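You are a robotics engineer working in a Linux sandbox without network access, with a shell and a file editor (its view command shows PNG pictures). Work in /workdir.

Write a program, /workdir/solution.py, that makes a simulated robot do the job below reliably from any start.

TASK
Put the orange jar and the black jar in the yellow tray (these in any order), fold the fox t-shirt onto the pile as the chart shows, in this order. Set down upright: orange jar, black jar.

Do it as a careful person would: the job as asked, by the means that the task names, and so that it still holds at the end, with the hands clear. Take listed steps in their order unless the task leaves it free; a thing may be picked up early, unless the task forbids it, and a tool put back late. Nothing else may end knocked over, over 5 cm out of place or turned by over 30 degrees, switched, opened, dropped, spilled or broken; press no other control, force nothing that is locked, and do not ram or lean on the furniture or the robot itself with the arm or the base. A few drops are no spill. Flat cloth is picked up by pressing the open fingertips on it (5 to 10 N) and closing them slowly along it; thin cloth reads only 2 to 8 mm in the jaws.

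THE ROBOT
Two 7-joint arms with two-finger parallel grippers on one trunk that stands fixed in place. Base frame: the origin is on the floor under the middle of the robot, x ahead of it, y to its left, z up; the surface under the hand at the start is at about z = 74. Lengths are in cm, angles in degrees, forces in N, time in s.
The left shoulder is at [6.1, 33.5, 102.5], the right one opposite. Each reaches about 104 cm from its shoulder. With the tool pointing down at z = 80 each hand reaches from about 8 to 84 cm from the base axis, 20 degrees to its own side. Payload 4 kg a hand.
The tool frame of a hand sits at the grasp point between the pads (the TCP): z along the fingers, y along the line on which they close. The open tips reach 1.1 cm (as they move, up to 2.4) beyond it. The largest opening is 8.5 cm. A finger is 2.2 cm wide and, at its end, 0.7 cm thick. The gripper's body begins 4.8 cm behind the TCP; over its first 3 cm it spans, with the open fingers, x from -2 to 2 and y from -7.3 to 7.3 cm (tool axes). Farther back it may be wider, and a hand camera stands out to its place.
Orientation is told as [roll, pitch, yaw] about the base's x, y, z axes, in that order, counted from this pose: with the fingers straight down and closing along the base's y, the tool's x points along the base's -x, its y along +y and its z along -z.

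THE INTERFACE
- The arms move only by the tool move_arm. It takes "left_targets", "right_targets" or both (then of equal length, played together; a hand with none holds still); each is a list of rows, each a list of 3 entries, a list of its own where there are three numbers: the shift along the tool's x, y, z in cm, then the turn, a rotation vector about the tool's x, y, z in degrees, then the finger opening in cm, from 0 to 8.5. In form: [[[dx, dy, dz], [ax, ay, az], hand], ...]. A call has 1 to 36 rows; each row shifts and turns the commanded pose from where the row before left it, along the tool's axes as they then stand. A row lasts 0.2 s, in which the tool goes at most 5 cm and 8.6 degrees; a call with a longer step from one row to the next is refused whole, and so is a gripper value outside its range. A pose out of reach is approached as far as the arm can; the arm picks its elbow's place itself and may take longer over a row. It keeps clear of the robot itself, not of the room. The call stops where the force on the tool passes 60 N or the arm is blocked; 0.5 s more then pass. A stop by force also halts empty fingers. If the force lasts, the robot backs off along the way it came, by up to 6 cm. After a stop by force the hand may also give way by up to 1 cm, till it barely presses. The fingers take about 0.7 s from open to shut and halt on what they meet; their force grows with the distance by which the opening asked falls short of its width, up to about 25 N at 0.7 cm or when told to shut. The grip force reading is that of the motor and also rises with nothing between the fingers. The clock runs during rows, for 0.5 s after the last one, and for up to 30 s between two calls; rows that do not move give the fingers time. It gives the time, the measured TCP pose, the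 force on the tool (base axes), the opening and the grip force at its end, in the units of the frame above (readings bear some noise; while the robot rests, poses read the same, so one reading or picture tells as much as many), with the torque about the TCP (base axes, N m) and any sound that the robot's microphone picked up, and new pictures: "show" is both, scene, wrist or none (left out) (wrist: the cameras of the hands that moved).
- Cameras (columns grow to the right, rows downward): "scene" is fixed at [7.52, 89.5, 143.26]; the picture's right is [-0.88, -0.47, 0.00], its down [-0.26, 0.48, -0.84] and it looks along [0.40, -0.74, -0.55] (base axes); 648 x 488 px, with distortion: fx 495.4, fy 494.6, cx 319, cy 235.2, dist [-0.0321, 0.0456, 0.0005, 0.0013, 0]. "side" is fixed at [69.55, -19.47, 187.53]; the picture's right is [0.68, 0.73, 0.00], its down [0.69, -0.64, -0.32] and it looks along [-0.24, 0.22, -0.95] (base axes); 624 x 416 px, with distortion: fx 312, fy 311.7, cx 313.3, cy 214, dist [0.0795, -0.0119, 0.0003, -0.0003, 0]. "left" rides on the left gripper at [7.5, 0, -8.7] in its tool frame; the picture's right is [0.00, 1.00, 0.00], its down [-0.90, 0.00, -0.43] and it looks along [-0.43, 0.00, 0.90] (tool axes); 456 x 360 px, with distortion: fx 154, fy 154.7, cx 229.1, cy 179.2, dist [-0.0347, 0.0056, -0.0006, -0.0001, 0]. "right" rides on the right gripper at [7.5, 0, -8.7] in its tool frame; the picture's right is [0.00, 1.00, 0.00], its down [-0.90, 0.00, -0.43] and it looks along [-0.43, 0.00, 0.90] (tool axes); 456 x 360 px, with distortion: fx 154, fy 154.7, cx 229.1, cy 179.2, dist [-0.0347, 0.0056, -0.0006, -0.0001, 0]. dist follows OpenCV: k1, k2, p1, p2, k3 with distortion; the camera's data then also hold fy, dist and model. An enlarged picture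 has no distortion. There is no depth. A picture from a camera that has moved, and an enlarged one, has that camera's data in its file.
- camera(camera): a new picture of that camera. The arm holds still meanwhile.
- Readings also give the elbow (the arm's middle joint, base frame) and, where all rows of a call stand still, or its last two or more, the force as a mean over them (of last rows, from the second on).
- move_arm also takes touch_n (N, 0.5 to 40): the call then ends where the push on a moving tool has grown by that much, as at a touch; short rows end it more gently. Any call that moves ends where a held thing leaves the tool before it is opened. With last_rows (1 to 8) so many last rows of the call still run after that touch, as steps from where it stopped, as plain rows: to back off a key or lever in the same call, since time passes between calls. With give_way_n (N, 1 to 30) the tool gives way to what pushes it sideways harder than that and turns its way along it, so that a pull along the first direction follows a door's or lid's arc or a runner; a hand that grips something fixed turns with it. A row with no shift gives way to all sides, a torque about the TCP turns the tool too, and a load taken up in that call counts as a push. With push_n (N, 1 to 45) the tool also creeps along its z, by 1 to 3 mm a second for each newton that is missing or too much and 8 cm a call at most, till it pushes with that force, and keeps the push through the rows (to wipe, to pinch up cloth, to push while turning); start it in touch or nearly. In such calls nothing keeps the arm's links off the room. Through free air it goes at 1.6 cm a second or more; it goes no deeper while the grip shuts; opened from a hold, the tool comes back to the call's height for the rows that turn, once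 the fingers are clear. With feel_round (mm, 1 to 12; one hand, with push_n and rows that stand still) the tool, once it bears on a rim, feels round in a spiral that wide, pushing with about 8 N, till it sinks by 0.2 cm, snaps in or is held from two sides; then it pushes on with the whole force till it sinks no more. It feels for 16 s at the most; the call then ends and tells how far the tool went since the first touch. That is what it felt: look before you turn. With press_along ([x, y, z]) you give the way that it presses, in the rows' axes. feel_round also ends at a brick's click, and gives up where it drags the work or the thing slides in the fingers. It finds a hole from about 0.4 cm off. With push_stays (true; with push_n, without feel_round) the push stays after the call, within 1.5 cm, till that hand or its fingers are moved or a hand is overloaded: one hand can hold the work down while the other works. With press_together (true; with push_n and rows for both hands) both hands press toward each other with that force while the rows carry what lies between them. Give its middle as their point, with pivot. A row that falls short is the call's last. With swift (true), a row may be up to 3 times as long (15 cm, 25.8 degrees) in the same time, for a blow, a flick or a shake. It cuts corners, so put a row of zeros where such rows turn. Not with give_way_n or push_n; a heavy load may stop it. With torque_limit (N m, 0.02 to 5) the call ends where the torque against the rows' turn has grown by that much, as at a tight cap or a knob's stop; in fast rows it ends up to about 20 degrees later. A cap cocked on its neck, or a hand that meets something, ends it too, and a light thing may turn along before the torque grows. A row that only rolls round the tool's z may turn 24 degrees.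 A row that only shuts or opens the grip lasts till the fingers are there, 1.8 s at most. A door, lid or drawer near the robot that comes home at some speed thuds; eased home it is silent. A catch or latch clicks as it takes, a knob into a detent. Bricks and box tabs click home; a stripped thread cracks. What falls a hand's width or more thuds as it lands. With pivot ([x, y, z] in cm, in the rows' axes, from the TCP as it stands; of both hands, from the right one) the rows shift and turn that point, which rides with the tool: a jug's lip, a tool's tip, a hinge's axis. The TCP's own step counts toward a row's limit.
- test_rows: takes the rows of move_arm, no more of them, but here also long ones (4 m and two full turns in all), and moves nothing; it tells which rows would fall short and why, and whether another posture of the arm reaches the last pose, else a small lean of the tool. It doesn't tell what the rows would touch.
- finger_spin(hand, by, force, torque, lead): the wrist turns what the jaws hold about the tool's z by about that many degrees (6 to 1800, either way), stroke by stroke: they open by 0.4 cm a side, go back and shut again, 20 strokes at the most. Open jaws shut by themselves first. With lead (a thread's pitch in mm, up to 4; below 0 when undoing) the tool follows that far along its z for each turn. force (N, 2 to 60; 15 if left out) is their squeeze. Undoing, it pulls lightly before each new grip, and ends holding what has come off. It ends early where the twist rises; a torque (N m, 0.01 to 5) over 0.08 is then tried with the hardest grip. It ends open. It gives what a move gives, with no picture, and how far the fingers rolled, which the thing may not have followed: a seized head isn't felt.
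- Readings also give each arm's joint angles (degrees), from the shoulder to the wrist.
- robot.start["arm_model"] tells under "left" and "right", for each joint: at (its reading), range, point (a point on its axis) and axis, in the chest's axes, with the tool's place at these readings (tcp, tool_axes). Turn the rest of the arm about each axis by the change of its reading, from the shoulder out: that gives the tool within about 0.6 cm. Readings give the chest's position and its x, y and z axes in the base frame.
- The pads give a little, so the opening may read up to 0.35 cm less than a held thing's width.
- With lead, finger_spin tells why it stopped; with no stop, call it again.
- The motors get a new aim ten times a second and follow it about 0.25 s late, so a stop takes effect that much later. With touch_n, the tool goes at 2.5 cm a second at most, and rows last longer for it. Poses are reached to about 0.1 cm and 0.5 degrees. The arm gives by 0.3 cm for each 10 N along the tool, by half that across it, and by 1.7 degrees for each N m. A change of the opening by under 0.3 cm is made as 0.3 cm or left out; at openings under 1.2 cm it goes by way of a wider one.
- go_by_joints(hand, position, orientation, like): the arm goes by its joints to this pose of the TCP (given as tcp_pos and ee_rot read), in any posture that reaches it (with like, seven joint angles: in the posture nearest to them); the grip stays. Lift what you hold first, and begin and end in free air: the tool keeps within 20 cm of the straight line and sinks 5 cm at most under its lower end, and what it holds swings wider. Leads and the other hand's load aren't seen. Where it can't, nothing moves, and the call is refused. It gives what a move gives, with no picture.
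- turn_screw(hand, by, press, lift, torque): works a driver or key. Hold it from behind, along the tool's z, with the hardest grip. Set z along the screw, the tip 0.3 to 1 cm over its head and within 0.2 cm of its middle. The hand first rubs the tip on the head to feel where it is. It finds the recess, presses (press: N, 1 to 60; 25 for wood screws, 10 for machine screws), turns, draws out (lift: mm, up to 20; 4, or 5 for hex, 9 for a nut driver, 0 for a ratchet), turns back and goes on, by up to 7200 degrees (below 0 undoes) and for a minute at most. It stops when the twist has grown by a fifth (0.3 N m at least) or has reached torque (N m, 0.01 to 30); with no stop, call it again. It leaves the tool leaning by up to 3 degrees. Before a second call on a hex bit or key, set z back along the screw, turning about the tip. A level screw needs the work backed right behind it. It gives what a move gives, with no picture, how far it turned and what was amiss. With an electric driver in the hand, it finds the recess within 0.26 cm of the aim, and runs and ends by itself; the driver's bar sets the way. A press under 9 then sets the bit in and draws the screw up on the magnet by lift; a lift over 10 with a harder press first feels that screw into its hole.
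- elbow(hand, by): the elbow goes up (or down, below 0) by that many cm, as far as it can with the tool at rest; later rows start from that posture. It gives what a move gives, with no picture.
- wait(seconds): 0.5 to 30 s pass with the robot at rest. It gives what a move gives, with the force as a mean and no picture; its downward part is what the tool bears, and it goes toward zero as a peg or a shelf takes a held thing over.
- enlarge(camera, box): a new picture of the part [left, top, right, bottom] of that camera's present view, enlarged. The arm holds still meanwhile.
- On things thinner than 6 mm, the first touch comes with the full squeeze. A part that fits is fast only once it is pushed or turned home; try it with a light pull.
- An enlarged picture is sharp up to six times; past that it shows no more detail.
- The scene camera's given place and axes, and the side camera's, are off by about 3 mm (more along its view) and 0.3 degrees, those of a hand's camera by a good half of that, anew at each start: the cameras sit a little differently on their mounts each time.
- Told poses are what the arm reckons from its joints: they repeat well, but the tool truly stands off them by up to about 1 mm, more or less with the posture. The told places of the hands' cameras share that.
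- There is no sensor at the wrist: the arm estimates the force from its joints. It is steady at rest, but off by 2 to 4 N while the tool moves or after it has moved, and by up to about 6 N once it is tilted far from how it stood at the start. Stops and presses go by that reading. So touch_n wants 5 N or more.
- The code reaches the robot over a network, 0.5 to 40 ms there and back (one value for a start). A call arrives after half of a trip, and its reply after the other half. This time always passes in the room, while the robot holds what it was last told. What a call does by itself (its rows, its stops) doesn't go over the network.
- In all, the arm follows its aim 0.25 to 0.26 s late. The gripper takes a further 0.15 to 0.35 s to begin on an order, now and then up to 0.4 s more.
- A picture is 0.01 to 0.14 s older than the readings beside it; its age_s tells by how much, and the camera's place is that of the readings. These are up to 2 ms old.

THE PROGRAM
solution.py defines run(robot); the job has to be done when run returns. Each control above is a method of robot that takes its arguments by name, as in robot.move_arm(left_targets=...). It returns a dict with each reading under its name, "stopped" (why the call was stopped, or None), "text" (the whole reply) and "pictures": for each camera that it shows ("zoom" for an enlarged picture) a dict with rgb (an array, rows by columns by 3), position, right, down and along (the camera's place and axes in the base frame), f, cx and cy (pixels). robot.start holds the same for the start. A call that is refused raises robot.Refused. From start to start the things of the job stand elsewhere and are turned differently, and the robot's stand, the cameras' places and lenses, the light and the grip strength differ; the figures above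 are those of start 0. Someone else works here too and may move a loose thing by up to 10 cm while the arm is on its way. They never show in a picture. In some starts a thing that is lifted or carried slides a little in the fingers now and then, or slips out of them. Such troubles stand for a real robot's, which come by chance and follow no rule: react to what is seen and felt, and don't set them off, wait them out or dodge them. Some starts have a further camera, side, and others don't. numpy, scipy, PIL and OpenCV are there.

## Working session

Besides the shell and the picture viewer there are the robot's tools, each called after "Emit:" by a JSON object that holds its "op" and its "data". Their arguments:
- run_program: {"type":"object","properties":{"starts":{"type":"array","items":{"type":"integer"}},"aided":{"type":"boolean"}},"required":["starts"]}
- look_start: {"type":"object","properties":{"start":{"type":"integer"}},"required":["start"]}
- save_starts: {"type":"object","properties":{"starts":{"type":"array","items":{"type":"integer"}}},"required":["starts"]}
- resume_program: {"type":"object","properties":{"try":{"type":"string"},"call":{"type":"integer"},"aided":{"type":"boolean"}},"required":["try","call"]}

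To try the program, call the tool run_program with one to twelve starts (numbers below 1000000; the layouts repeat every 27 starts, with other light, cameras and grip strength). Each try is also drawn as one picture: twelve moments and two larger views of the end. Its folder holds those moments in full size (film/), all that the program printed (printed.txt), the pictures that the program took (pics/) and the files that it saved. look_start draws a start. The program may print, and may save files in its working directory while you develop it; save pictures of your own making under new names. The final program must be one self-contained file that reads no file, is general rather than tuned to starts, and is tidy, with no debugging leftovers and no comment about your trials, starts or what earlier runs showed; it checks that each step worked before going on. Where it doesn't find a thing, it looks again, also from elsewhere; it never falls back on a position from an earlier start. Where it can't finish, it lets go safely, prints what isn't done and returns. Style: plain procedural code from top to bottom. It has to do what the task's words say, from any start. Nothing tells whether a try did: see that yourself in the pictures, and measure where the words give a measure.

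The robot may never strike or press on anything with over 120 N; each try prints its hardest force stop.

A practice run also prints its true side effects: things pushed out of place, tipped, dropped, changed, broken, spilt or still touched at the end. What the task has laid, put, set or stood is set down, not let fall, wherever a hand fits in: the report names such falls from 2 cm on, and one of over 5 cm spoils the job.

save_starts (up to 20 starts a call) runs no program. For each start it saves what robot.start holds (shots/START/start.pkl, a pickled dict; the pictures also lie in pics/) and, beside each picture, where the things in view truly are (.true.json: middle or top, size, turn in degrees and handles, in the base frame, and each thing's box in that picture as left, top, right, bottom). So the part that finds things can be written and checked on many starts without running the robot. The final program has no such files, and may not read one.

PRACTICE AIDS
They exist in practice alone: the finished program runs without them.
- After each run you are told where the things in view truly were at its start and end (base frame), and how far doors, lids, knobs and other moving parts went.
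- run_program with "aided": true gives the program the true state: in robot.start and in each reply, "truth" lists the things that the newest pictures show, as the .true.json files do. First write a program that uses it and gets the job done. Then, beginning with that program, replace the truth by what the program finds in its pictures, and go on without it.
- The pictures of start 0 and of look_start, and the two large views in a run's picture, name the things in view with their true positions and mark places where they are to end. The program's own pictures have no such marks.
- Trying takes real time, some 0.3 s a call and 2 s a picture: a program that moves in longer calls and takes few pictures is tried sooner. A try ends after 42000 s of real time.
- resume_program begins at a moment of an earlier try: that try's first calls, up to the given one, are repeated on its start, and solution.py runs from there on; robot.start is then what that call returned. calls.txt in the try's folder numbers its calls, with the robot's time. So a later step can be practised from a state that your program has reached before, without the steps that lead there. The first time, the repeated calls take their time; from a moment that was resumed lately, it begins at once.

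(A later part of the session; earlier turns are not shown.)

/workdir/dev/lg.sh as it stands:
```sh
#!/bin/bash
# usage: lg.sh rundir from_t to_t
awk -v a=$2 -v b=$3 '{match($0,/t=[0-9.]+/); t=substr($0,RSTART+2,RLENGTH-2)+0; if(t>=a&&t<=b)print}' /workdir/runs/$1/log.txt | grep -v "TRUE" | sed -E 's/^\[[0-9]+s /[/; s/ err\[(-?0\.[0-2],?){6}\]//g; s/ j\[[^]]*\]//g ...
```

View /workdir/tmp/a.jpg

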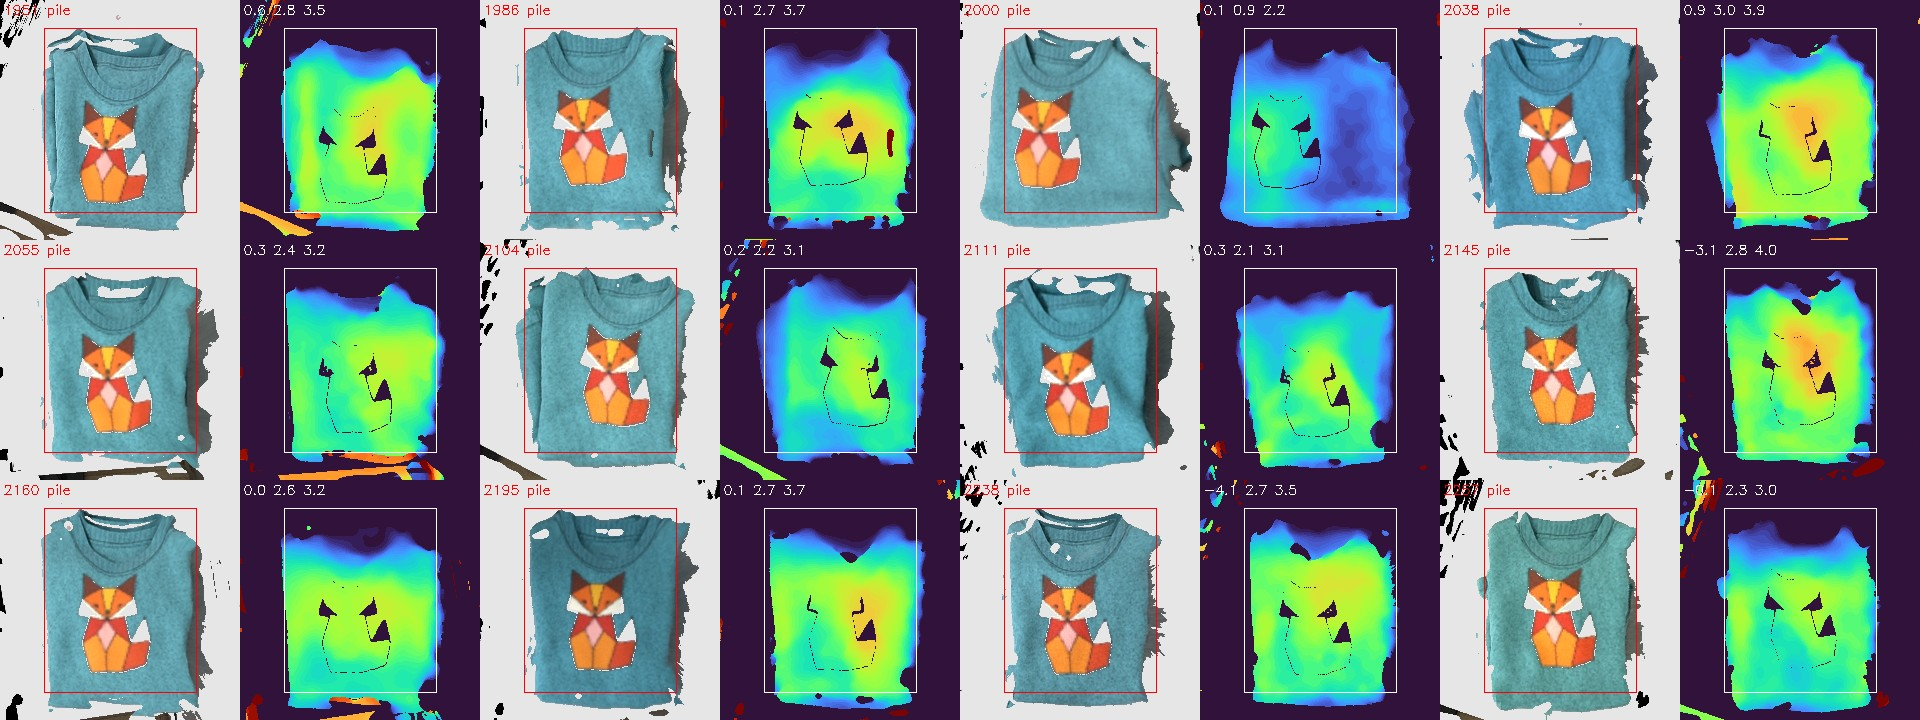

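View /workdir/tmp/b.jpg

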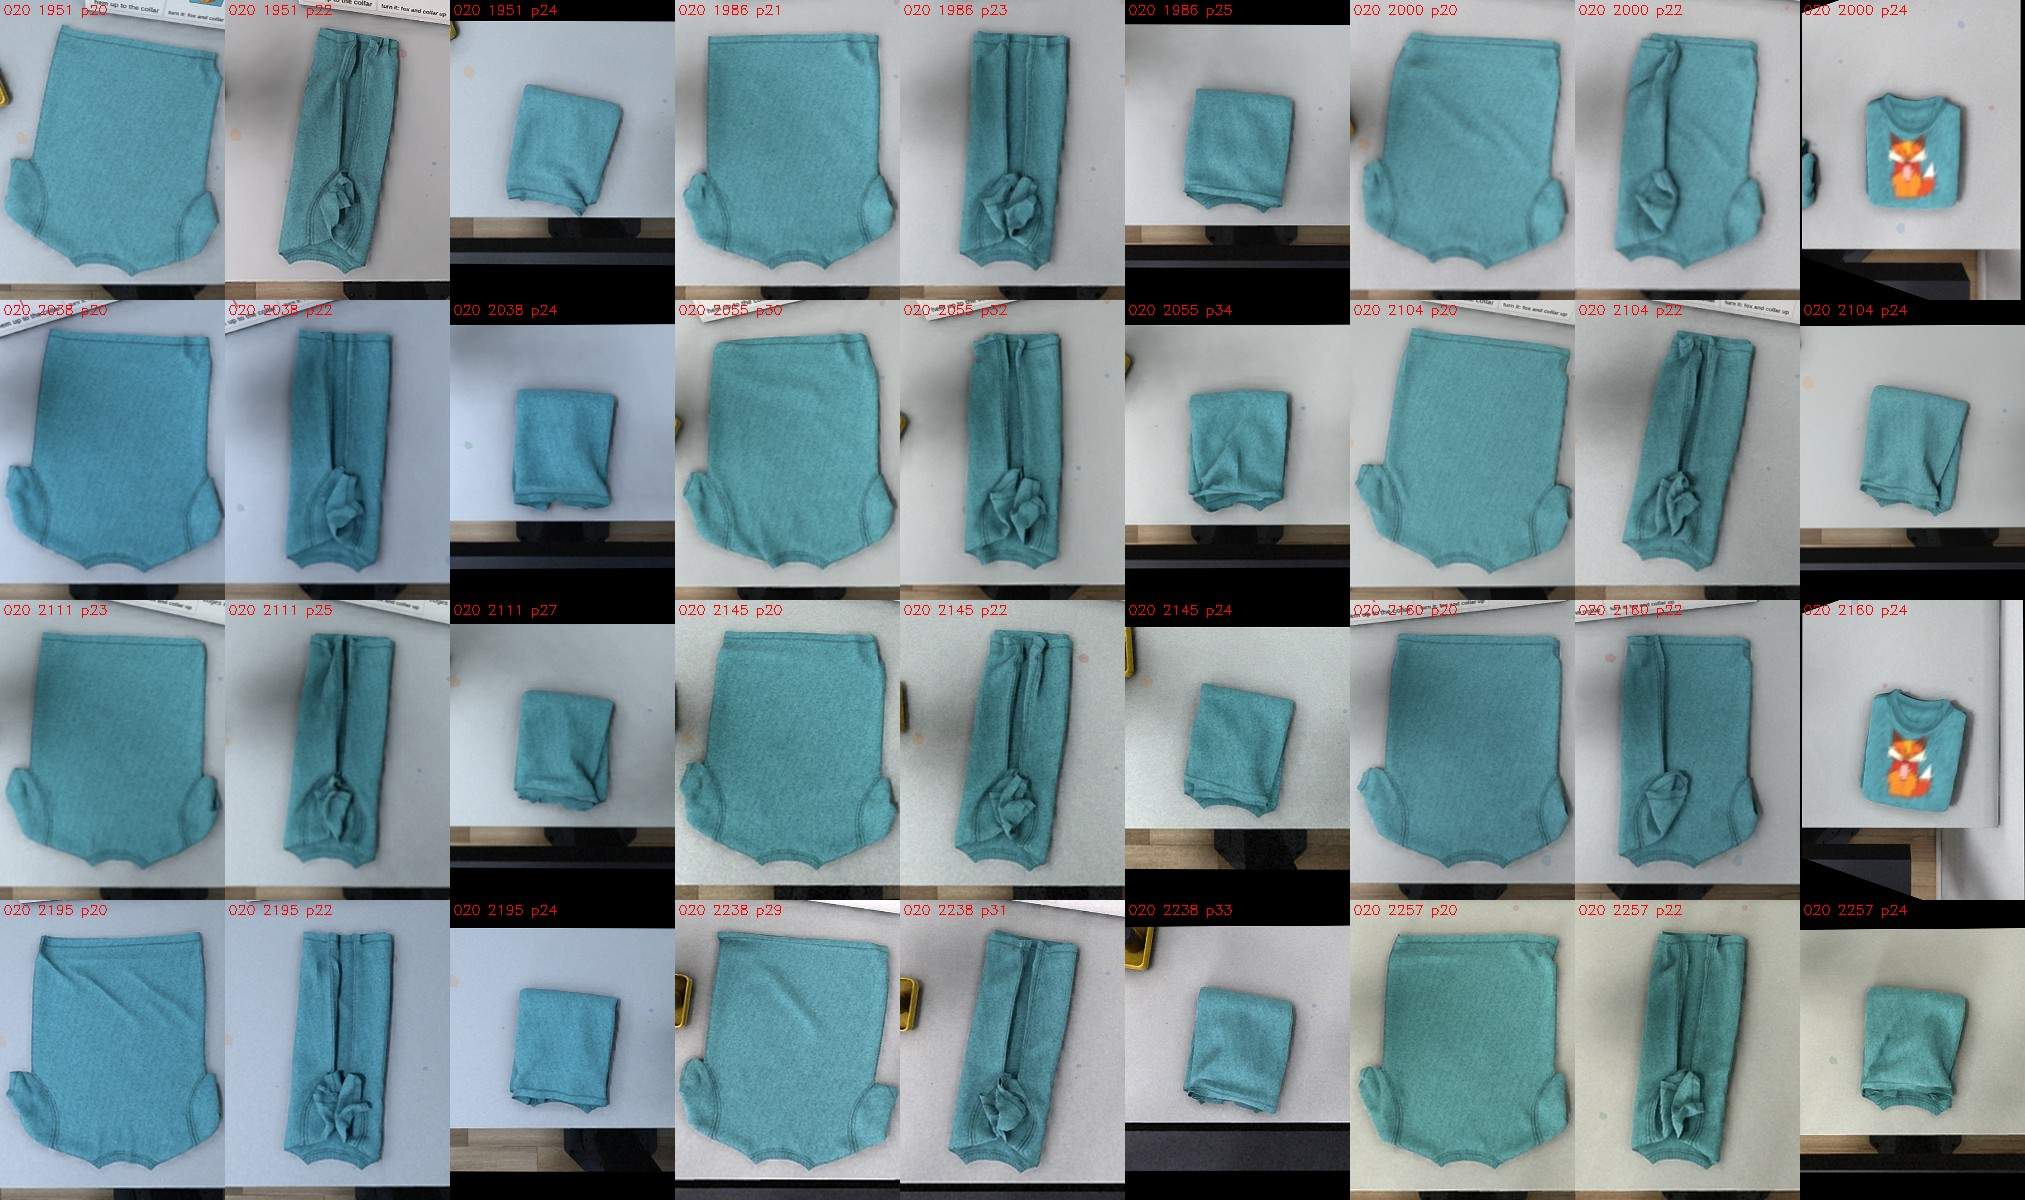

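View /workdir/tmp/c.jpg

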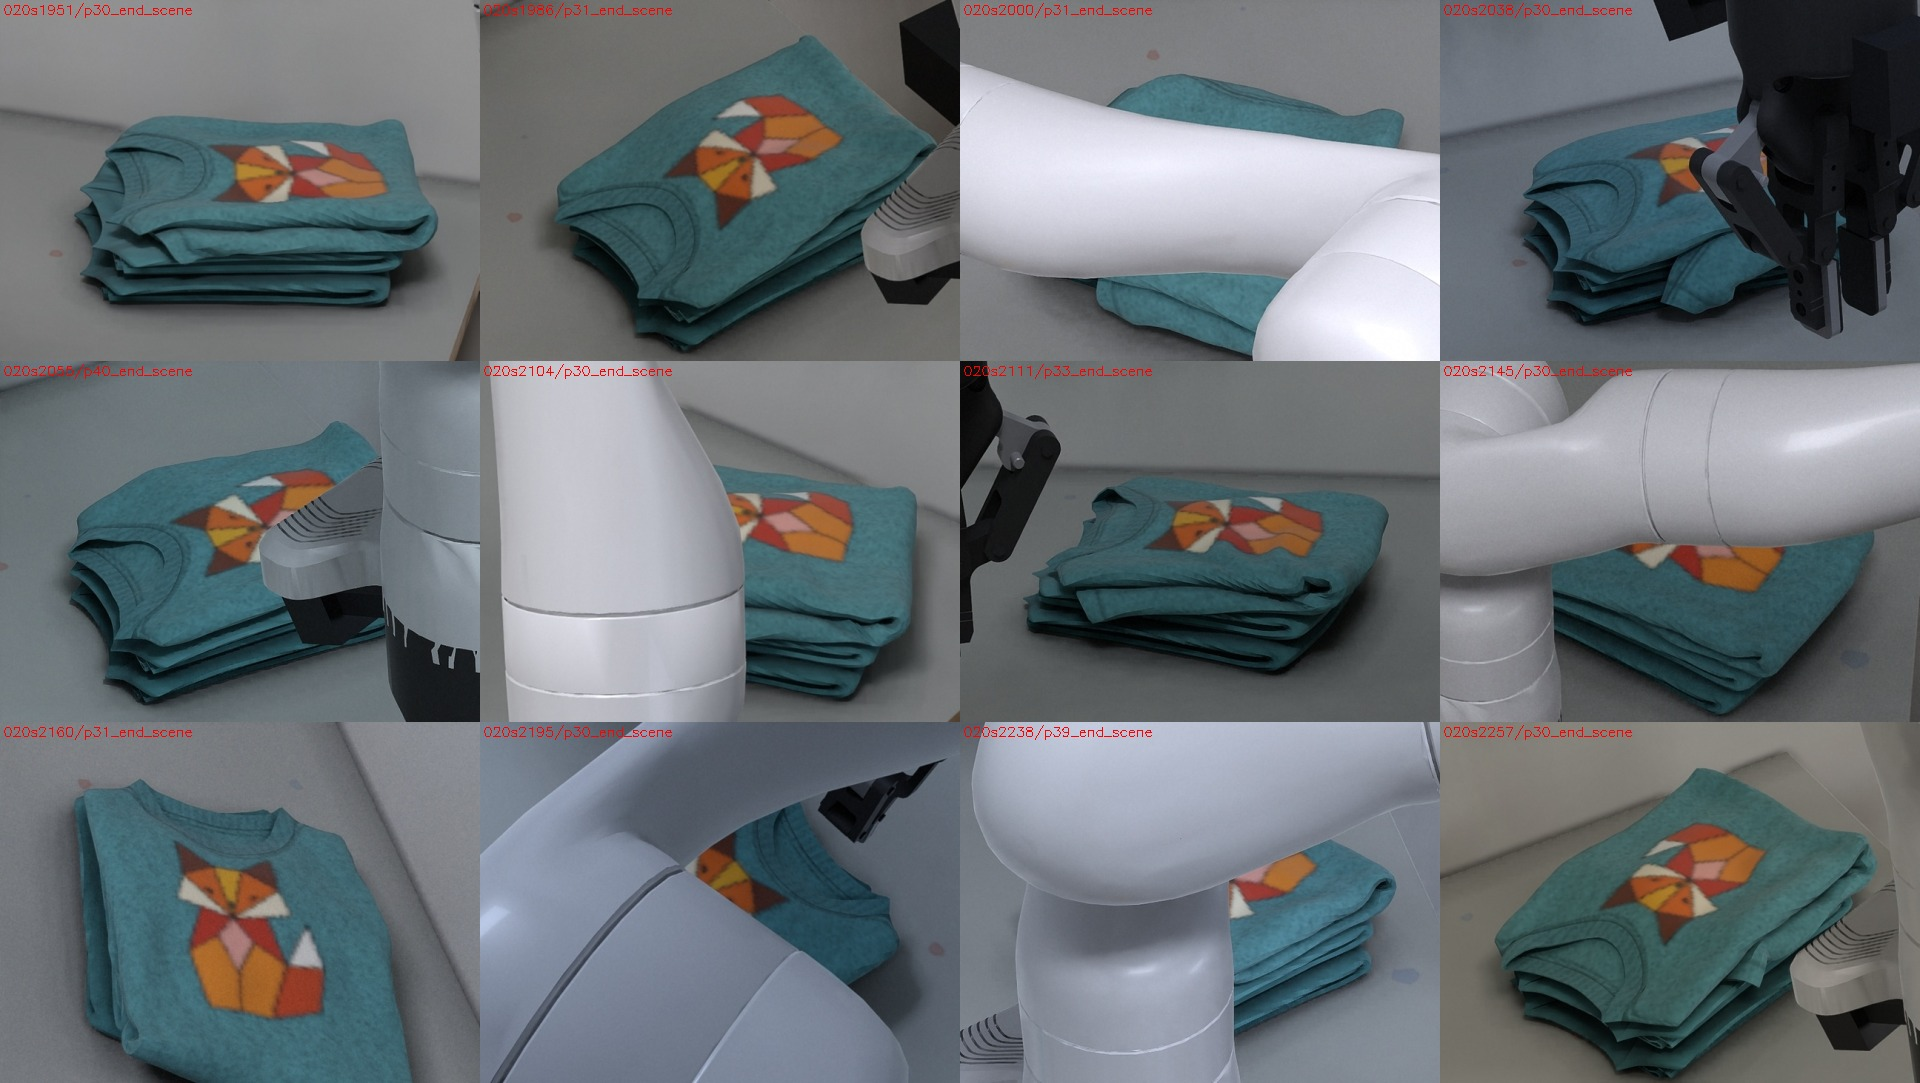

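```bash
cd /workdir
for s in 2000 2160; do t=$(grep "FIT" runs/020_start$s/log.txt | sed -n 2p | sed -E 's/.*t=([0-9.]+).*/\1/'); echo == $s $t;  bash dev/lg.sh 020_start$s $t $(python3 -c "print($t+25)") 230 | grep -v "pic\|,82,\|,8.5\]"; done; grep -h PACKET runs/020*/log.txt | cut -d']' -f2-; grep -h FIT runs/020*/log.txt | cut -d']' -f2- | paste - - - | cut -c1-230; for s in 2055 2238 2111; do grep "JARS" runs/020_start$s/log.txt | cut -c1-200; done
```

```text
== 2000 156.5
[t=156.5] FIT [49.73, 2.99, -6.53] [1.83, 0.75, 1.09, 0.66, 1.05, 0.51, 0.31]
[t=156.5] PLAN 0.51 gaps [6, 6, 6, 6, 7] r [67,-13,-6,5,1]>[68,-2,-6,3,-12] tr[0,0,0,0] l [37,-14,-6,1,1]>[39,5,-6,1,-6] tr[0,0,0,0]
[t=156.5]   turns -1.09 [('left', 'right')]
[t=164.1]   mv r [66.7,-13.1,102,-5.4,4.8,0.7,4] err[0,0,-2.7,0,0,0] F[1.8,-1.5,1.5] w3.99 | l [37.7,-10.4,102.6,-5.8,0.6,0.5,4] err[-0.1,-0.1,-4.3,0,0,0] F[0.3,0.1,-1] w4.03 n 4 
[t=165]   elbow left [30.5, 42.1, -48.5, 69.8, 31.3, 81.1, -70.3]
[t=165]   turns 0.55 [('left', 'right')]
[t=169.9]   elbow left [-4.4, 19.6, -5.9, 87.4, 2, 73.1, 3.9]
[t=169.9] PLAN 0.56 gaps [6, 6, 6, 6, 7] r [67,-13,-6,5,1]>[68,-2,-6,3,-12] tr[0,0,0,0] l [37,-14,-6,1,0]>[39,5,-6,1,-6] tr[0,0,0,0]
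[t=169.9]   turns -1.04 [('left', 'right')]
[t=174.6]   mv r [66.8,-13,102.1,-5.5,4.6,1.4,4] err[0,0,-5.4,0,-0.1,-0.1] F[0.9,-1.4,1] w3.99 | l [37.7,-11.3,102.6,-5.5,0.5,0.2,4] err[0,0,-7,0,0,0] F[-0.7,0.7,-0.4] w4.03 n 4 
[t=174.6] OK False
[t=174.6]   turns 0.61 [('left', 'right')]
[t=176.3] FIT [49.23, -0.26, -16.58] [0.77, -3.58, 0.6, 0.43, -1.34, 0.36, 0.07]
[t=176.3] PLAN 0.68 gaps [6, 6, 6, 6, 6, 6, 6] l [70,5,73,-6,-14]>[32,12,73,-5,-17] tr[0,0,0,0] r [69,-13,73,2,15]>[27,-6,73,0,14] tr[0,0,0,0]
== 2160 156.2
[t=156.2] FIT [47.86, -8.88, 1.07] [1.06, 0.55, 0.65, 0.41, 0.52, 0.45, 0.27]
[t=156.2] PLAN 3.6 gaps [5, 6, 6, 6, 6] r [66,-24,2,6,2]>[65,-10,4,4,-10] tr[0,0,0,0] l [37,-25,2,-3,0]>[36,-10,4,2,-8] tr[0,0,0,0]
[t=156.2]   turns -2.58 [('left', 'right')]
[t=163.2]   mv r [65.6,-23.7,102.1,2.3,5.7,1.9,4] err[0,0,-5.3,0,0,0] F[-0.1,0.4,-0.7] w3.95 | l [37.3,-22.8,102.6,2,-2.9,-0.7,4] err[0,0,-7.7,0,0,0] F[-0.2,1.4,0.5] w3.99 n 4 
[t=163.2]   turns -1.18 [('left', 'right')]
[t=165.9] PLAN 3.49 gaps [5, 6, 6, 6, 6] r [66,-24,2,5,2]>[65,-10,3,3,-10] tr[0,0,0,0] l [37,-25,2,-3,0]>[36,-10,3,2,-9] tr[0,0,0,0]
[t=165.9]   turns -2.59 [('left', 'right')]
[t=171.5]   mv r [65.6,-23.8,76.3,2,5.3,2.3,3.4] err[0.1,0.1,0.2,0,0.1,0.3] F[-0.9,-0.7,3.6] w3.34 | l [36.5,-25.3,76.2,2,-3.3,-0.4,3.4] err[0.1,-0.2,0.7,0,0.4,-0.2] F[-0.3,2.5,12.2] w3.46 n 4 
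[t=172.8]   mv r [65.5,-22.1,76.3,2,5.3,2.3,0] err[0.1,0.1,0.4,0,0.4,0.3] F[-0.7,-1.9,5.3] w0.3 | l [36.5,-23.6,76.2,2,-3.3,-0.4,0] err[0.1,-0.5,0.7,0,0.5,-0.7] F[1.2,-3.1,8.3] w0.23 n 4 
[t=172.8] pinched
[t=175.2]   mv r [65.4,-10.1,77.6,2.9,2.9,-10.4,0] F[-0.7,-0.8,-2.4] w0.3 | l [36,-10.1,77.6,2.9,2,-9.1,0] F[0,-0.1,2.8] w0.23 n 8 
[t=177.5]   mv l [36,-6.5,85.6,2.9,2,-9.1,1.8] F[1.2,2.1,1.1] w1.82 | r [65.4,-6.3,85.7,3.1,3.1,-10.2,1.8] F[-0.6,-0.9,-0.9] w1.79 n 7 
[t=177.5] OK True
[t=177.5]   turns 4.14 [('left', 'right')]
[t=179.2] FIT [47.78, -8.83, 0.22] [0.59, 0.47, 0.63, 0.67, 0.54, 0.62, 0.19]
[t=179.2] PLAN 15.86 gaps [6, 6, 6, 6, 6, 6, 6] l [69,-3,56,7,-2]>[30,-2,88,5,-20] tr[1,0,0,0] r [69,-16,-112,6,32]>[31,-15,-91,-7,22] tr[1,0,0,0]
 PACKET -1.8 -23.64 [8.84, -9.64] 0.0 45.6
 PACKET -0.52 -22.49 [8.68, -9.57] 34.84 35.46
 PACKET -0.81 -23.21 [11.82, -15.71] 25.73 25.73
 PACKET -0.4 -22.99 [8.91, -9.12] 21.97 34.95
 PACKET -0.25 -22.62 [9.49, -8.51] 34.35 36.72
 PACKET -0.64 -22.71 [10.19, -7.62] 4.74 42.94
 PACKET -1.07 -22.44 [8.89, -7.8] 9.24 50.86
 PACKET -0.05 -22.78 [8.17, -9.0] 29.06 54.52
 PACKET 0.02 -22.59 [7.84, -10.16] 0.0 47.08
 PACKET -0.32 -22.33 [8.71, -9.13] 32.84 38.75
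 PACKET -0.88 -22.12 [9.02, -8.9] 35.5 45.73
 PACKET 0.4 -22.42 [9.4, -8.93] 5.61 50.36
 FIT [46.91, 13.87, -9.08] [0.8, 0.8, 0.8, 0.66, 1.21, 0.61, 0.28]	 FIT [46.77, 13.12, -9.65] [0.69, 0.96, 0.58, 0.47, 1.07, 0.5, 0.13]	 FIT [47.18, 13.32, -9.34] [0.02, 0.39, 0.16, 0.11, 0.3, 0.35, -0.18]
 FIT [48.43, 4.65, 1.02] [0.76, 0.22, 0.86, 0.93, 0.8, 0.66, 0.28]	 FIT [48.6, 4.52, 1.03] [0.73, 0.01, 0.8, 0.33, 0.09, 0.4, 0.02]	 FIT [48.52, 5.71, -3.72] [0.55, -0.24, 0.61, 0.52, -0.37, 0.62, 0.05]
 FIT [49.57, 3.14, -5.92] [2.16, 2.45, 0.97, 1.46, 1.29, 0.85, 0.58]	 FIT [49.73, 2.99, -6.53] [1.83, 0.75, 1.09, 0.66, 1.05, 0.51, 0.31]	 FIT [49.23, -0.26, -16.58] [0.77, -3.58, 0.6, 0.43, -1.34, 0.36, 0.07]
 FIT [47.47, -0.88, -3.54] [0.29, 1.0, 0.42, 0.28, 0.55, 0.45, 0.36]	 FIT [47.59, -0.88, -2.9] [0.09, -0.01, 0.39, 0.11, -0.05, 0.25, -0.23]	 FIT [47.6, -1.06, -2.9] [0.15, -0.44, 0.23, 0.05, -0.39, 0.3, -0.22]
 FIT [48.43, -2.85, 1.21] [1.56, 1.66, 1.47, 1.7, 1.99, 0.82, 0.6]	 FIT [48.64, -3.36, 3.65] [1.17, 0.53, 0.88, 0.49, 0.73, 0.51, 0.03]	 FIT [48.45, -2.27, 0.34] [0.76, 0.13, 0.74, 0.71, 0.19, 0.87, 0.11]
 FIT [48.06, 14.67, -6.6] [0.83, 1.37, 0.99, 0.94, 0.78, 0.75, 0.51]	 FIT [48.21, 14.57, -6.18] [0.77, 0.41, 0.92, 0.4, 0.42, 0.41, 0.12]	 FIT [48.63, 15.73, -11.15] [0.64, 0.3, 0.93, 0.59, 0.31, 0.56, 0.12]
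 FIT [48.35, 9.7, -2.4] [0.91, 0.64, 1.35, 1.29, 1.06, 0.63, 0.78]	 FIT [48.5, 9.15, -0.94] [1.29, 1.02, 0.93, 0.41, 0.7, 0.52, 0.19]	 FIT [48.66, 10.58, -5.42] [0.93, 0.48, 0.86, 1.0, 0.65, 0.84, 0.25]
 FIT [53.22, 8.22, -3.94] [0.96, 1.2, 0.85, 1.42, 1.94, 0.66, 0.28]	 FIT [53.35, 8.12, -3.0] [0.39, 0.21, 0.67, 0.33, 0.27, 0.42, -0.07]	 FIT [53.47, 9.73, -7.33] [0.25, 0.41, 0.58, 0.34, 0.3, 0.49, -0.17]
 FIT [47.77, -8.31, -1.34] [1.07, 1.23, 1.16, 0.83, 0.78, 0.68, 0.55]	 FIT [47.86, -8.88, 1.07] [1.06, 0.55, 0.65, 0.41, 0.52, 0.45, 0.27]	 FIT [47.78, -8.83, 0.22] [0.59, 0.47, 0.63, 0.67, 0.54, 0.62, 0.19]
 FIT [53.35, 20.97, 0.06] [1.12, 1.03, 1.19, 1.05, 0.43, 0.77, 0.55]	 FIT [53.39, 20.65, 1.41] [0.7, 0.24, 1.0, 0.51, 0.17, 0.5, 0.06]	 FIT [53.53, 21.75, -2.7] [0.65, -0.03, 0.66, 0.5, -0.04, 0.65, 0.01]
 FIT [42.05, -7.98, -6.7] [1.22, 0.32, 1.1, 1.2, 0.61, 0.83, 0.64]	 FIT [42.24, -8.49, -5.48] [0.72, 0.14, 0.76, 0.5, 0.25, 0.4, 0.14]	 FIT [42.46, -6.94, -10.2] [0.69, 0.05, 0.67, 0.58, 0.0, 0.48, 0.05]
 FIT [49.4, -0.51, -1.75] [1.25, 1.42, 0.99, 1.08, 0.38, 1.08, 0.34]	 FIT [49.59, -0.32, -1.61] [0.74, -0.17, 1.04, 0.47, -0.08, 0.43, 0.06]	 FIT [49.62, 1.17, -6.5] [0.61, -0.13, 0.86, 0.54, -0.08, 0.6, 0.14]
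[36s t=26.8] JARS {'black jar': [39.0, 27.4], 'orange jar': [34.2, 33.5]} {'black jar': False, 'orange jar': False} [53.1, 26.5, 63.43]
[47s t=34.3] JARS {'black jar': [44.0, 30.2], 'orange jar': [34.2, 33.5]} {'black jar': True, 'orange jar': False} [53.12, 26.44, 63.43]
[74s t=51.9] JARS {'black jar': [40.4, 41.4], 'orange jar': [34.2, 33.5]} {'black jar': True, 'orange jar': False} [53.12, 26.44, 63.43]
[131s t=83.6] JARS {'orange jar': [34.2, 33.5], 'black jar': [39.3, 51.8]} {'orange jar': False, 'black jar': False} [53.02, 26.64, 63.43]
[188s t=109.3] JARS {'orange jar': [51.7, 23.4], 'black jar': [39.3, 51.6]} {'orange jar': False, 'black jar': False} [53.06, 26.72, 63.43]
[254s t=140.8] JARS {'black jar': [55.3, 30.0], 'orange jar': [51.7, 23.4]} {'black jar': False, 'orange jar': False} [53.09, 26.46, 62.93]
[44s t=30.7] JARS {'black jar': [32.2, 24.9], 'orange jar': [29.0, 32.8]} {'black jar': False, 'orange jar': False} [51.4, 18.65, 81.25]
[71s t=49.0] JARS {'black jar': [41.5, 13.1], 'orange jar': [28.9, 32.8]} {'black jar': True, 'orange jar': False} [51.37, 18.63, 81.03]
[122s t=77.8] JARS {'black jar': [30.0, 3.9], 'orange jar': [28.9, 32.9]} {'black jar': False, 'orange jar': False} [51.52, 18.65, 81.87]
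[176s t=100.6] JARS {'black jar': [51.1, 14.6], 'orange jar': [28.9, 32.8]} {'black jar': False, 'orange jar': False} [51.49, 18.66, 81.87]
[240s t=131.2] JARS {'black jar': [51.1, 14.6], 'orange jar': [52.3, 22.0]} {'black jar': False, 'orange jar': False} [51.5, 18.63, 81.87]
[44s t=27.7] JARS {'black jar': [41.3, 39.0], 'orange jar': [34.7, 45.1]} {'black jar': False, 'orange jar': False} [53.81, 42.52, 61.39]
[92s t=55.9] JARS {'black jar': [56.0, 45.7], 'orange jar': [34.6, 45.1]} {'black jar': False, 'orange jar': False} [53.79, 42.5, 61.56]
[115s t=70.8] JARS {'black jar': [56.0, 45.8], 'orange jar': [35.1, 45.2]} {'black jar': False, 'orange jar': False} [53.8, 42.51, 61.39]
[152s t=90.0] JARS {'black jar': [56.0, 45.8], 'orange jar': [52.2, 39.3]} {'black jar': False, 'orange jar': False} [53.78, 42.54, 61.39]
```

```bash
cd /workdir && cat src/d_jars.py
```

```text
# ---------------------------------------------------------------- the jars

JARS = {"black jar": ("dark", 0.45), "orange jar": ("orange", 0.3)}
JAR_GRIP = 3.5


def outline_contrast(layer, outline, normals):
    """How much higher a map layer is just inside than just outside each of these outlines."""
    steps = sample(layer, outline - 0.3 * normals) - sample(layer, outline + 0.3 * normals)
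    return np.sort(np.sign(steps) * np.sqrt(np.abs(steps)))[..., :-7].mean(-1)


def jar_outline(view, place, axis):
    """Points and normals round the patch of table that a jar hides: standing, or lying along the bearing given."""
    along = np.array([0.0, 0.0, 1.0]) if axis is None else np.append(unit(axis), 0)
    across = np.append(unit((axis or 0) + 90), 0)
    ring = unit(np.arange(0, 360, 20)).T @ np.array([across, np.cross(along, across)]) * (JAR_WIDTH / 2 - 0.05)
    middle = at(place, (JAR_HEIGHT if axis is None else JAR_WIDTH) / 2 + TRAY_FLOOR * in_tray(place))
    rays = np.vstack([middle + ring + end * along * JAR_HEIGHT / 2 for end in (-1, 1)]) - view["position"]
    hull = hull_of(view["position"][:2] + rays[:, :2] * (TABLE - view["position"][2]) / rays[:, 2:])
    points = evenly_round(hull, 28)
    tangents = np.roll(points, -1, 0) - np.roll(points, 1, 0)
    return points, tangents[:, ::-1] * [1, -1] / np.linalg.norm(tangents, axis=1, keepdims=True)


def find_jar(view, name):
    """The middle of a jar on the table or in the tray, and the bearing along which it lies (None if it stands)."""
    colour, least = JARS[name]
    plain = np.median(view[colour][view["table"] > 0]) if view["table"].max() > 0 else 0
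    table = mask_of(view, "seen") & on_table()
    layer = np.where(table, to_map(view, 0, view[colour]), plain).astype(np.float32)
    free = grown(table, -2) & (to_local(state["chart"], MAP_XY)[..., 0] < 0) & ~pile_cover(view)
    free &= ~grown(grown(mask_of(view, "teal", JAR_HEIGHT / 2), -1.0), 3)
    spot = (cv2.GaussianBlur(layer, (0, 0), 7) - cv2.GaussianBlur(layer, (0, 0), 12)) * free * grown(layer > 0, 1.5)

    def fitted(place, axis):
        for step, count in ((0.4, 9), (0.1, 7)):
            shifts = step * (np.indices((count, count)).reshape(2, -1).T - count // 2)
            outline, normals = jar_outline(view, place, axis)
            contrast = outline_contrast(layer, outline + shifts[:, None], normals)
            place = place + shifts[contrast >= contrast.max() - 0.01].mean(0)
        return contrast.max(), place, axis

    peaks = (spot > 0) & (spot == cv2.dilate(spot, np.ones((9, 9))))
    guesses = MAP_XY[peaks][np.argsort(-spot[peaks])[:5]].astype(float)
    guesses += (view["position"][:2] - guesses) * JAR_HEIGHT / 2 / (view["position"][2] - TABLE)
    fits = [fitted(guess, axis) for guess in guesses for axis in [None, *range(0, 180, 10)]]
    contrast, place, axis = max(fits, key=lambda fit: fit[0], default=(0, None, None))
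    log("   jar", name, place, axis, contrast, sorted(round(float(f[0]), 2) for f in fits if (f[2] is None) != (axis is None))[-1:])  #DBG
    return (place, axis) if contrast > least else (None, None)


def in_tray(places, margin=-1.0):
    return np.all(np.abs(to_local(state["tray"], places)) - margin < [TRAY_LENGTH / 2, TRAY_WIDTH / 2], -1)


def look_for_jars(hand):
    """Where the jars are, and which of them seem to lie on their side; the tray's place is renewed too."""
    places, tipped = {}, {}
    middle = np.array([state["edge"] + 24, state["tray"][1]])
    for shift, distance in (((0, 0), 44), ((0, -16), 48), ((0, 16), 48), ((12, 0), 48), ((0, -32), 48), ((0, 32), 48)):
        view = look_down(hand, middle + shift, distance, 30, heading=90)
        tray = find_tray(view)
        if tray is not None:
            state["tray"] = tray
        for name in JARS.keys() - places.keys():
            place, axis = find_jar(view, name)
            if place is not None:
                places[name], tipped[name] = place, axis is not None
        if len(places) == len(JARS):
            break
    log("JARS", {k: np.round(v, 1).tolist() for k, v in places.items()}, tipped, state["tray"])  #DBG
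    return places, tipped


def jar_heading(hand, place, others):
    """A heading at which the open fingers pass the other jar and the tray's rim."""
    def cost(heading):
        fingers = np.array([place + side * unit(heading + 90) for side in (-6, -4, 4, 6)])
        room = [np.linalg.norm(fingers - other, axis=1).min() - JAR_WIDTH / 2 for other in others]
        rim = np.abs(to_local(state["tray"], fingers[1:3])) - [TRAY_LENGTH / 2, TRAY_WIDTH / 2]
        return abs(heading - outward(hand, place)) / 200 - min(room + [np.abs(rim.max(1)).min(), 4])

    return min(outward(hand, place) + np.arange(-90, 91, 10), key=cost)


def holds_jar(hand):
    return JAR_WIDTH - 0.8 < width_of(hand) < JAR_WIDTH + 0.4


def let_go_and_rise(hand, opening=6.0):
    opened = changed(pose_of(hand), opening=opening)
    move({hand: opened})
    move({hand: changed(opened, (0, 0, max(0, TABLE + 13 - opened[2])))}, pace=3)


def grip_jar(hand, place, heading, height, opening):
    move({hand: make_pose(hand, at(place, 8.5), heading, opening)})
    if move({hand: make_pose(hand, at(place, height + TRAY_FLOOR * in_tray(place)), heading, opening)}, pace=1, touch_n=12):
        move({hand: changed(pose_of(hand), opening=0)})
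        if holds_jar(hand):
            return True
    let_go_and_rise(hand, opening)
    return False


def pick_jar(hand, name, place, others):
    for _ in range(4):
        heading = jar_heading(hand, place, others)
        travel({hand: make_pose(hand, at(place - 1.5 * unit(heading), 11), heading, 7.5)})
        seen, axis = find_jar(look(hand), name)
        if seen is None or axis is not None:
            return False
        moved, place = norm(seen - place), seen
        if moved < 1.2:
            break
    return grip_jar(hand, place, heading, JAR_GRIP, 7.5)


def lid_bearing(view, name, place, axis):
    """The bearing of a lying jar's lid, which is its wider end."""
    across = np.arange(-3, 3, 0.02)
    widths = []
    for end in (1, -1):
        points = [[at(to_world([*place, axis], [end * along, side]), JAR_WIDTH / 2) for side in across] for along in (1.6, 1.8, 2.0)]
        profile = cv2.remap(view[JARS[name][0]], project(view, points).astype(np.float32), None, cv2.INTER_LINEAR).mean(0)
        slope = ndimage.gaussian_filter1d(profile, 3, order=1)
        widths.append(across[np.argmin(slope * (across > 1.6))] - across[np.argmax(slope * (across < -1.6))])
    log("   lid", axis, np.array(widths))  #DBG
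    return axis if widths[0] > widths[1] else axis + 180


def stand_jar_up(hand, name, place, others):
    """Lays a tipped jar across the arm's reach on a free spot, takes it aslant and turns it onto its foot.

    Returns False if a close look shows that the jar is standing after all.
    """
    view = look_down(hand, place, 24, 8, outward(hand, place) + 90, -15 * unit(outward(hand, place)))
    place, axis = find_jar(view, name)
    if axis is None:
        return place is None
    heading = outward(hand, place) + 45 + wrap(axis - outward(hand, place) - 45, 180)
    lid_side = np.sign(unit(lid_bearing(view, name, place, axis)) @ unit(heading))
    spots = [SHOULDER[hand][:2] + reach * unit(angle) for reach in (38, 44, 50) for angle in range(-60, 31, 10)]
    spot = max(spots, key=lambda spot: -0.05 * norm(spot - place) + min(
        [16, clearance(at(spot, 0)), 2 * (spot[0] - state["edge"])] + [norm(spot - other) - 2 for other in others]))
    if not grip_jar(hand, place, heading, 2.6, 6.5):
        return True
    across = outward(hand, spot) + 90
    lean = unit(across) * (-40 if lid_side > 0 else 50)
    steps = [([make_pose(hand, at(place, 9), heading, 0), make_pose(hand, at(spot, 9), across, 0),
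               make_pose(hand, at(spot, 4), across, 0)], {"pace": 3}),
             (make_pose(hand, at(spot, 2.6), across, 0), {"pace": 0.4, "touch_n": 7}),
             ([make_pose(hand, at(spot, 2.6), across, 5.2), make_pose(hand, at(spot, 2.75), across, 5.2, lean / 2),
               make_pose(hand, at(spot, 2.6), across, 5.2, lean), make_pose(hand, at(spot, 2.6), across, 0, lean)], {}),
             ([make_pose(hand, at(spot, 5), across, 0, lean),
               make_pose(hand, at(spot, 5), across, 0, lean + 90 * lid_side * unit(across))], {"pace": 2}),
             (make_pose(hand, at(spot, 2.6), across, 0, lean + 90 * lid_side * unit(across)), {"pace": 0.4, "touch_n": 7})]
    for way, options in steps:
        if holds_jar(hand):
            move({hand: way}, **options)
    let_go_and_rise(hand, 7.5)
    return True


def free_slot(place, others):
    """The end of the tray that is farther from a jar in it, or else from the jar that is still to come."""
    slots = to_world(state["tray"], [[-3.3, 0], [3.3, 0]])
    return max(slots, key=lambda slot: norm(slot - others[0]) if others else -norm(slot - place))


def slide_in_fingers(hand, view, name):
    """How far the held jar has slid down, from where the far edge of its lid shows."""
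    pose = measured_pose(hand)
    slides = np.arange(-0.6, 4, 0.1)
    edge = np.array([[[-JAR_WIDTH / 2, side, JAR_GRIP - JAR_HEIGHT + slide] for slide in slides] for side in (-0.4, 0, 0.4)])
    pixels = project(view, pose[:3] + edge @ tool_axes(pose).T).astype(np.float32)
    profile = cv2.remap(view["whole"][JARS[name][0]], pixels, None, cv2.INTER_LINEAR).mean(0)
    return max(0.0, slides[np.argmax(profile > (profile.min() + profile.max()) / 2)] - 0.3)


def place_jar(hand, name, others):
    """Carries the held jar low over the tray's rim and sets it down; False if it got lost on the way."""
    start = pose_of(hand)
    way = np.linspace(start[:2], free_slot(start[:2], others), 40)
    crowded = any(np.linalg.norm(way - other, axis=1).min() < 8 and not in_tray(other) for other in others)
    height = JAR_GRIP + (JAR_HEIGHT if crowded else TRAY_RIM) + 2.4
    before_rim = way[max(0, np.argmax(in_tray(way, 5)) - 1)]
    move({hand: [make_pose(hand, at(place, height), start[3], 0) for place in (start, before_rim)]}, pace=[2, 3])
    slide = slide_in_fingers(hand, look(hand), name)
    for _ in range(4):
        slot = free_slot(start[:2], others)
        heading = outward(hand, slot) + wrap(state["tray"][2] - outward(hand, slot), 180)
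        if abs(wrap(bearing(state["tray"][:2] - slot) - outward(hand, slot))) < 150:
            heading = bearing(state["tray"][:2] - slot)
        if holds_jar(hand):
            move({hand: [make_pose(hand, at(pose_of(hand), height + slide), pose_of(hand)[3], 0),
                         make_pose(hand, at(slot - 4 * unit(heading), height + slide), heading, 0)]}, pace=3)
        if not holds_jar(hand):
            let_go_and_rise(hand, 7.5)
            return False
        view = look(hand)
        tray, slide = find_tray(view), slide_in_fingers(hand, view, name)
        log("TRAY", tray, "slide", slide)  #DBG
        if tray is None:
            height = min(height + 7, 24)
            continue
        moved = norm(tray[:2] - state["tray"][:2])
        state["tray"] = tray
        if moved < 1.2:
            break
    slot = free_slot(start[:2], others)
    move({hand: [make_pose(hand, at(place, level + slide), heading, 0)
                 for place, level in ((pose_of(hand), height), (slot, height), (slot, 7.5))]}, pace=3)
    if holds_jar(hand):
        move({hand: make_pose(hand, at(slot, JAR_GRIP + TRAY_FLOOR - 0.3), heading, 0)}, pace=0.4, touch_n=7)
    held = holds_jar(hand)
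    let_go_and_rise(hand, 5.6)
    return held


def put_jars_in_tray():
    """Returns the jars that do not stand in the tray in the end."""
    hand = "left" if state["tray"][1] > -8 else "right"
    for _ in range(12):
        places, tipped = look_for_jars(hand)
        waiting = [name for name in places if tipped[name] or not in_tray(places[name])]
        if not waiting:
            break
        name = min(waiting, key=lambda jar: norm(places[jar] - state["tray"][:2]))
        others = [place for other, place in places.items() if other != name]
        if tipped[name] and stand_jar_up(hand, name, places[name], others):
            continue
        if not in_tray(places[name]) and pick_jar(hand, name, places[name], others):
            place_jar(hand, name, others)
    return [name for name in JARS if name not in places or name in waiting]
```

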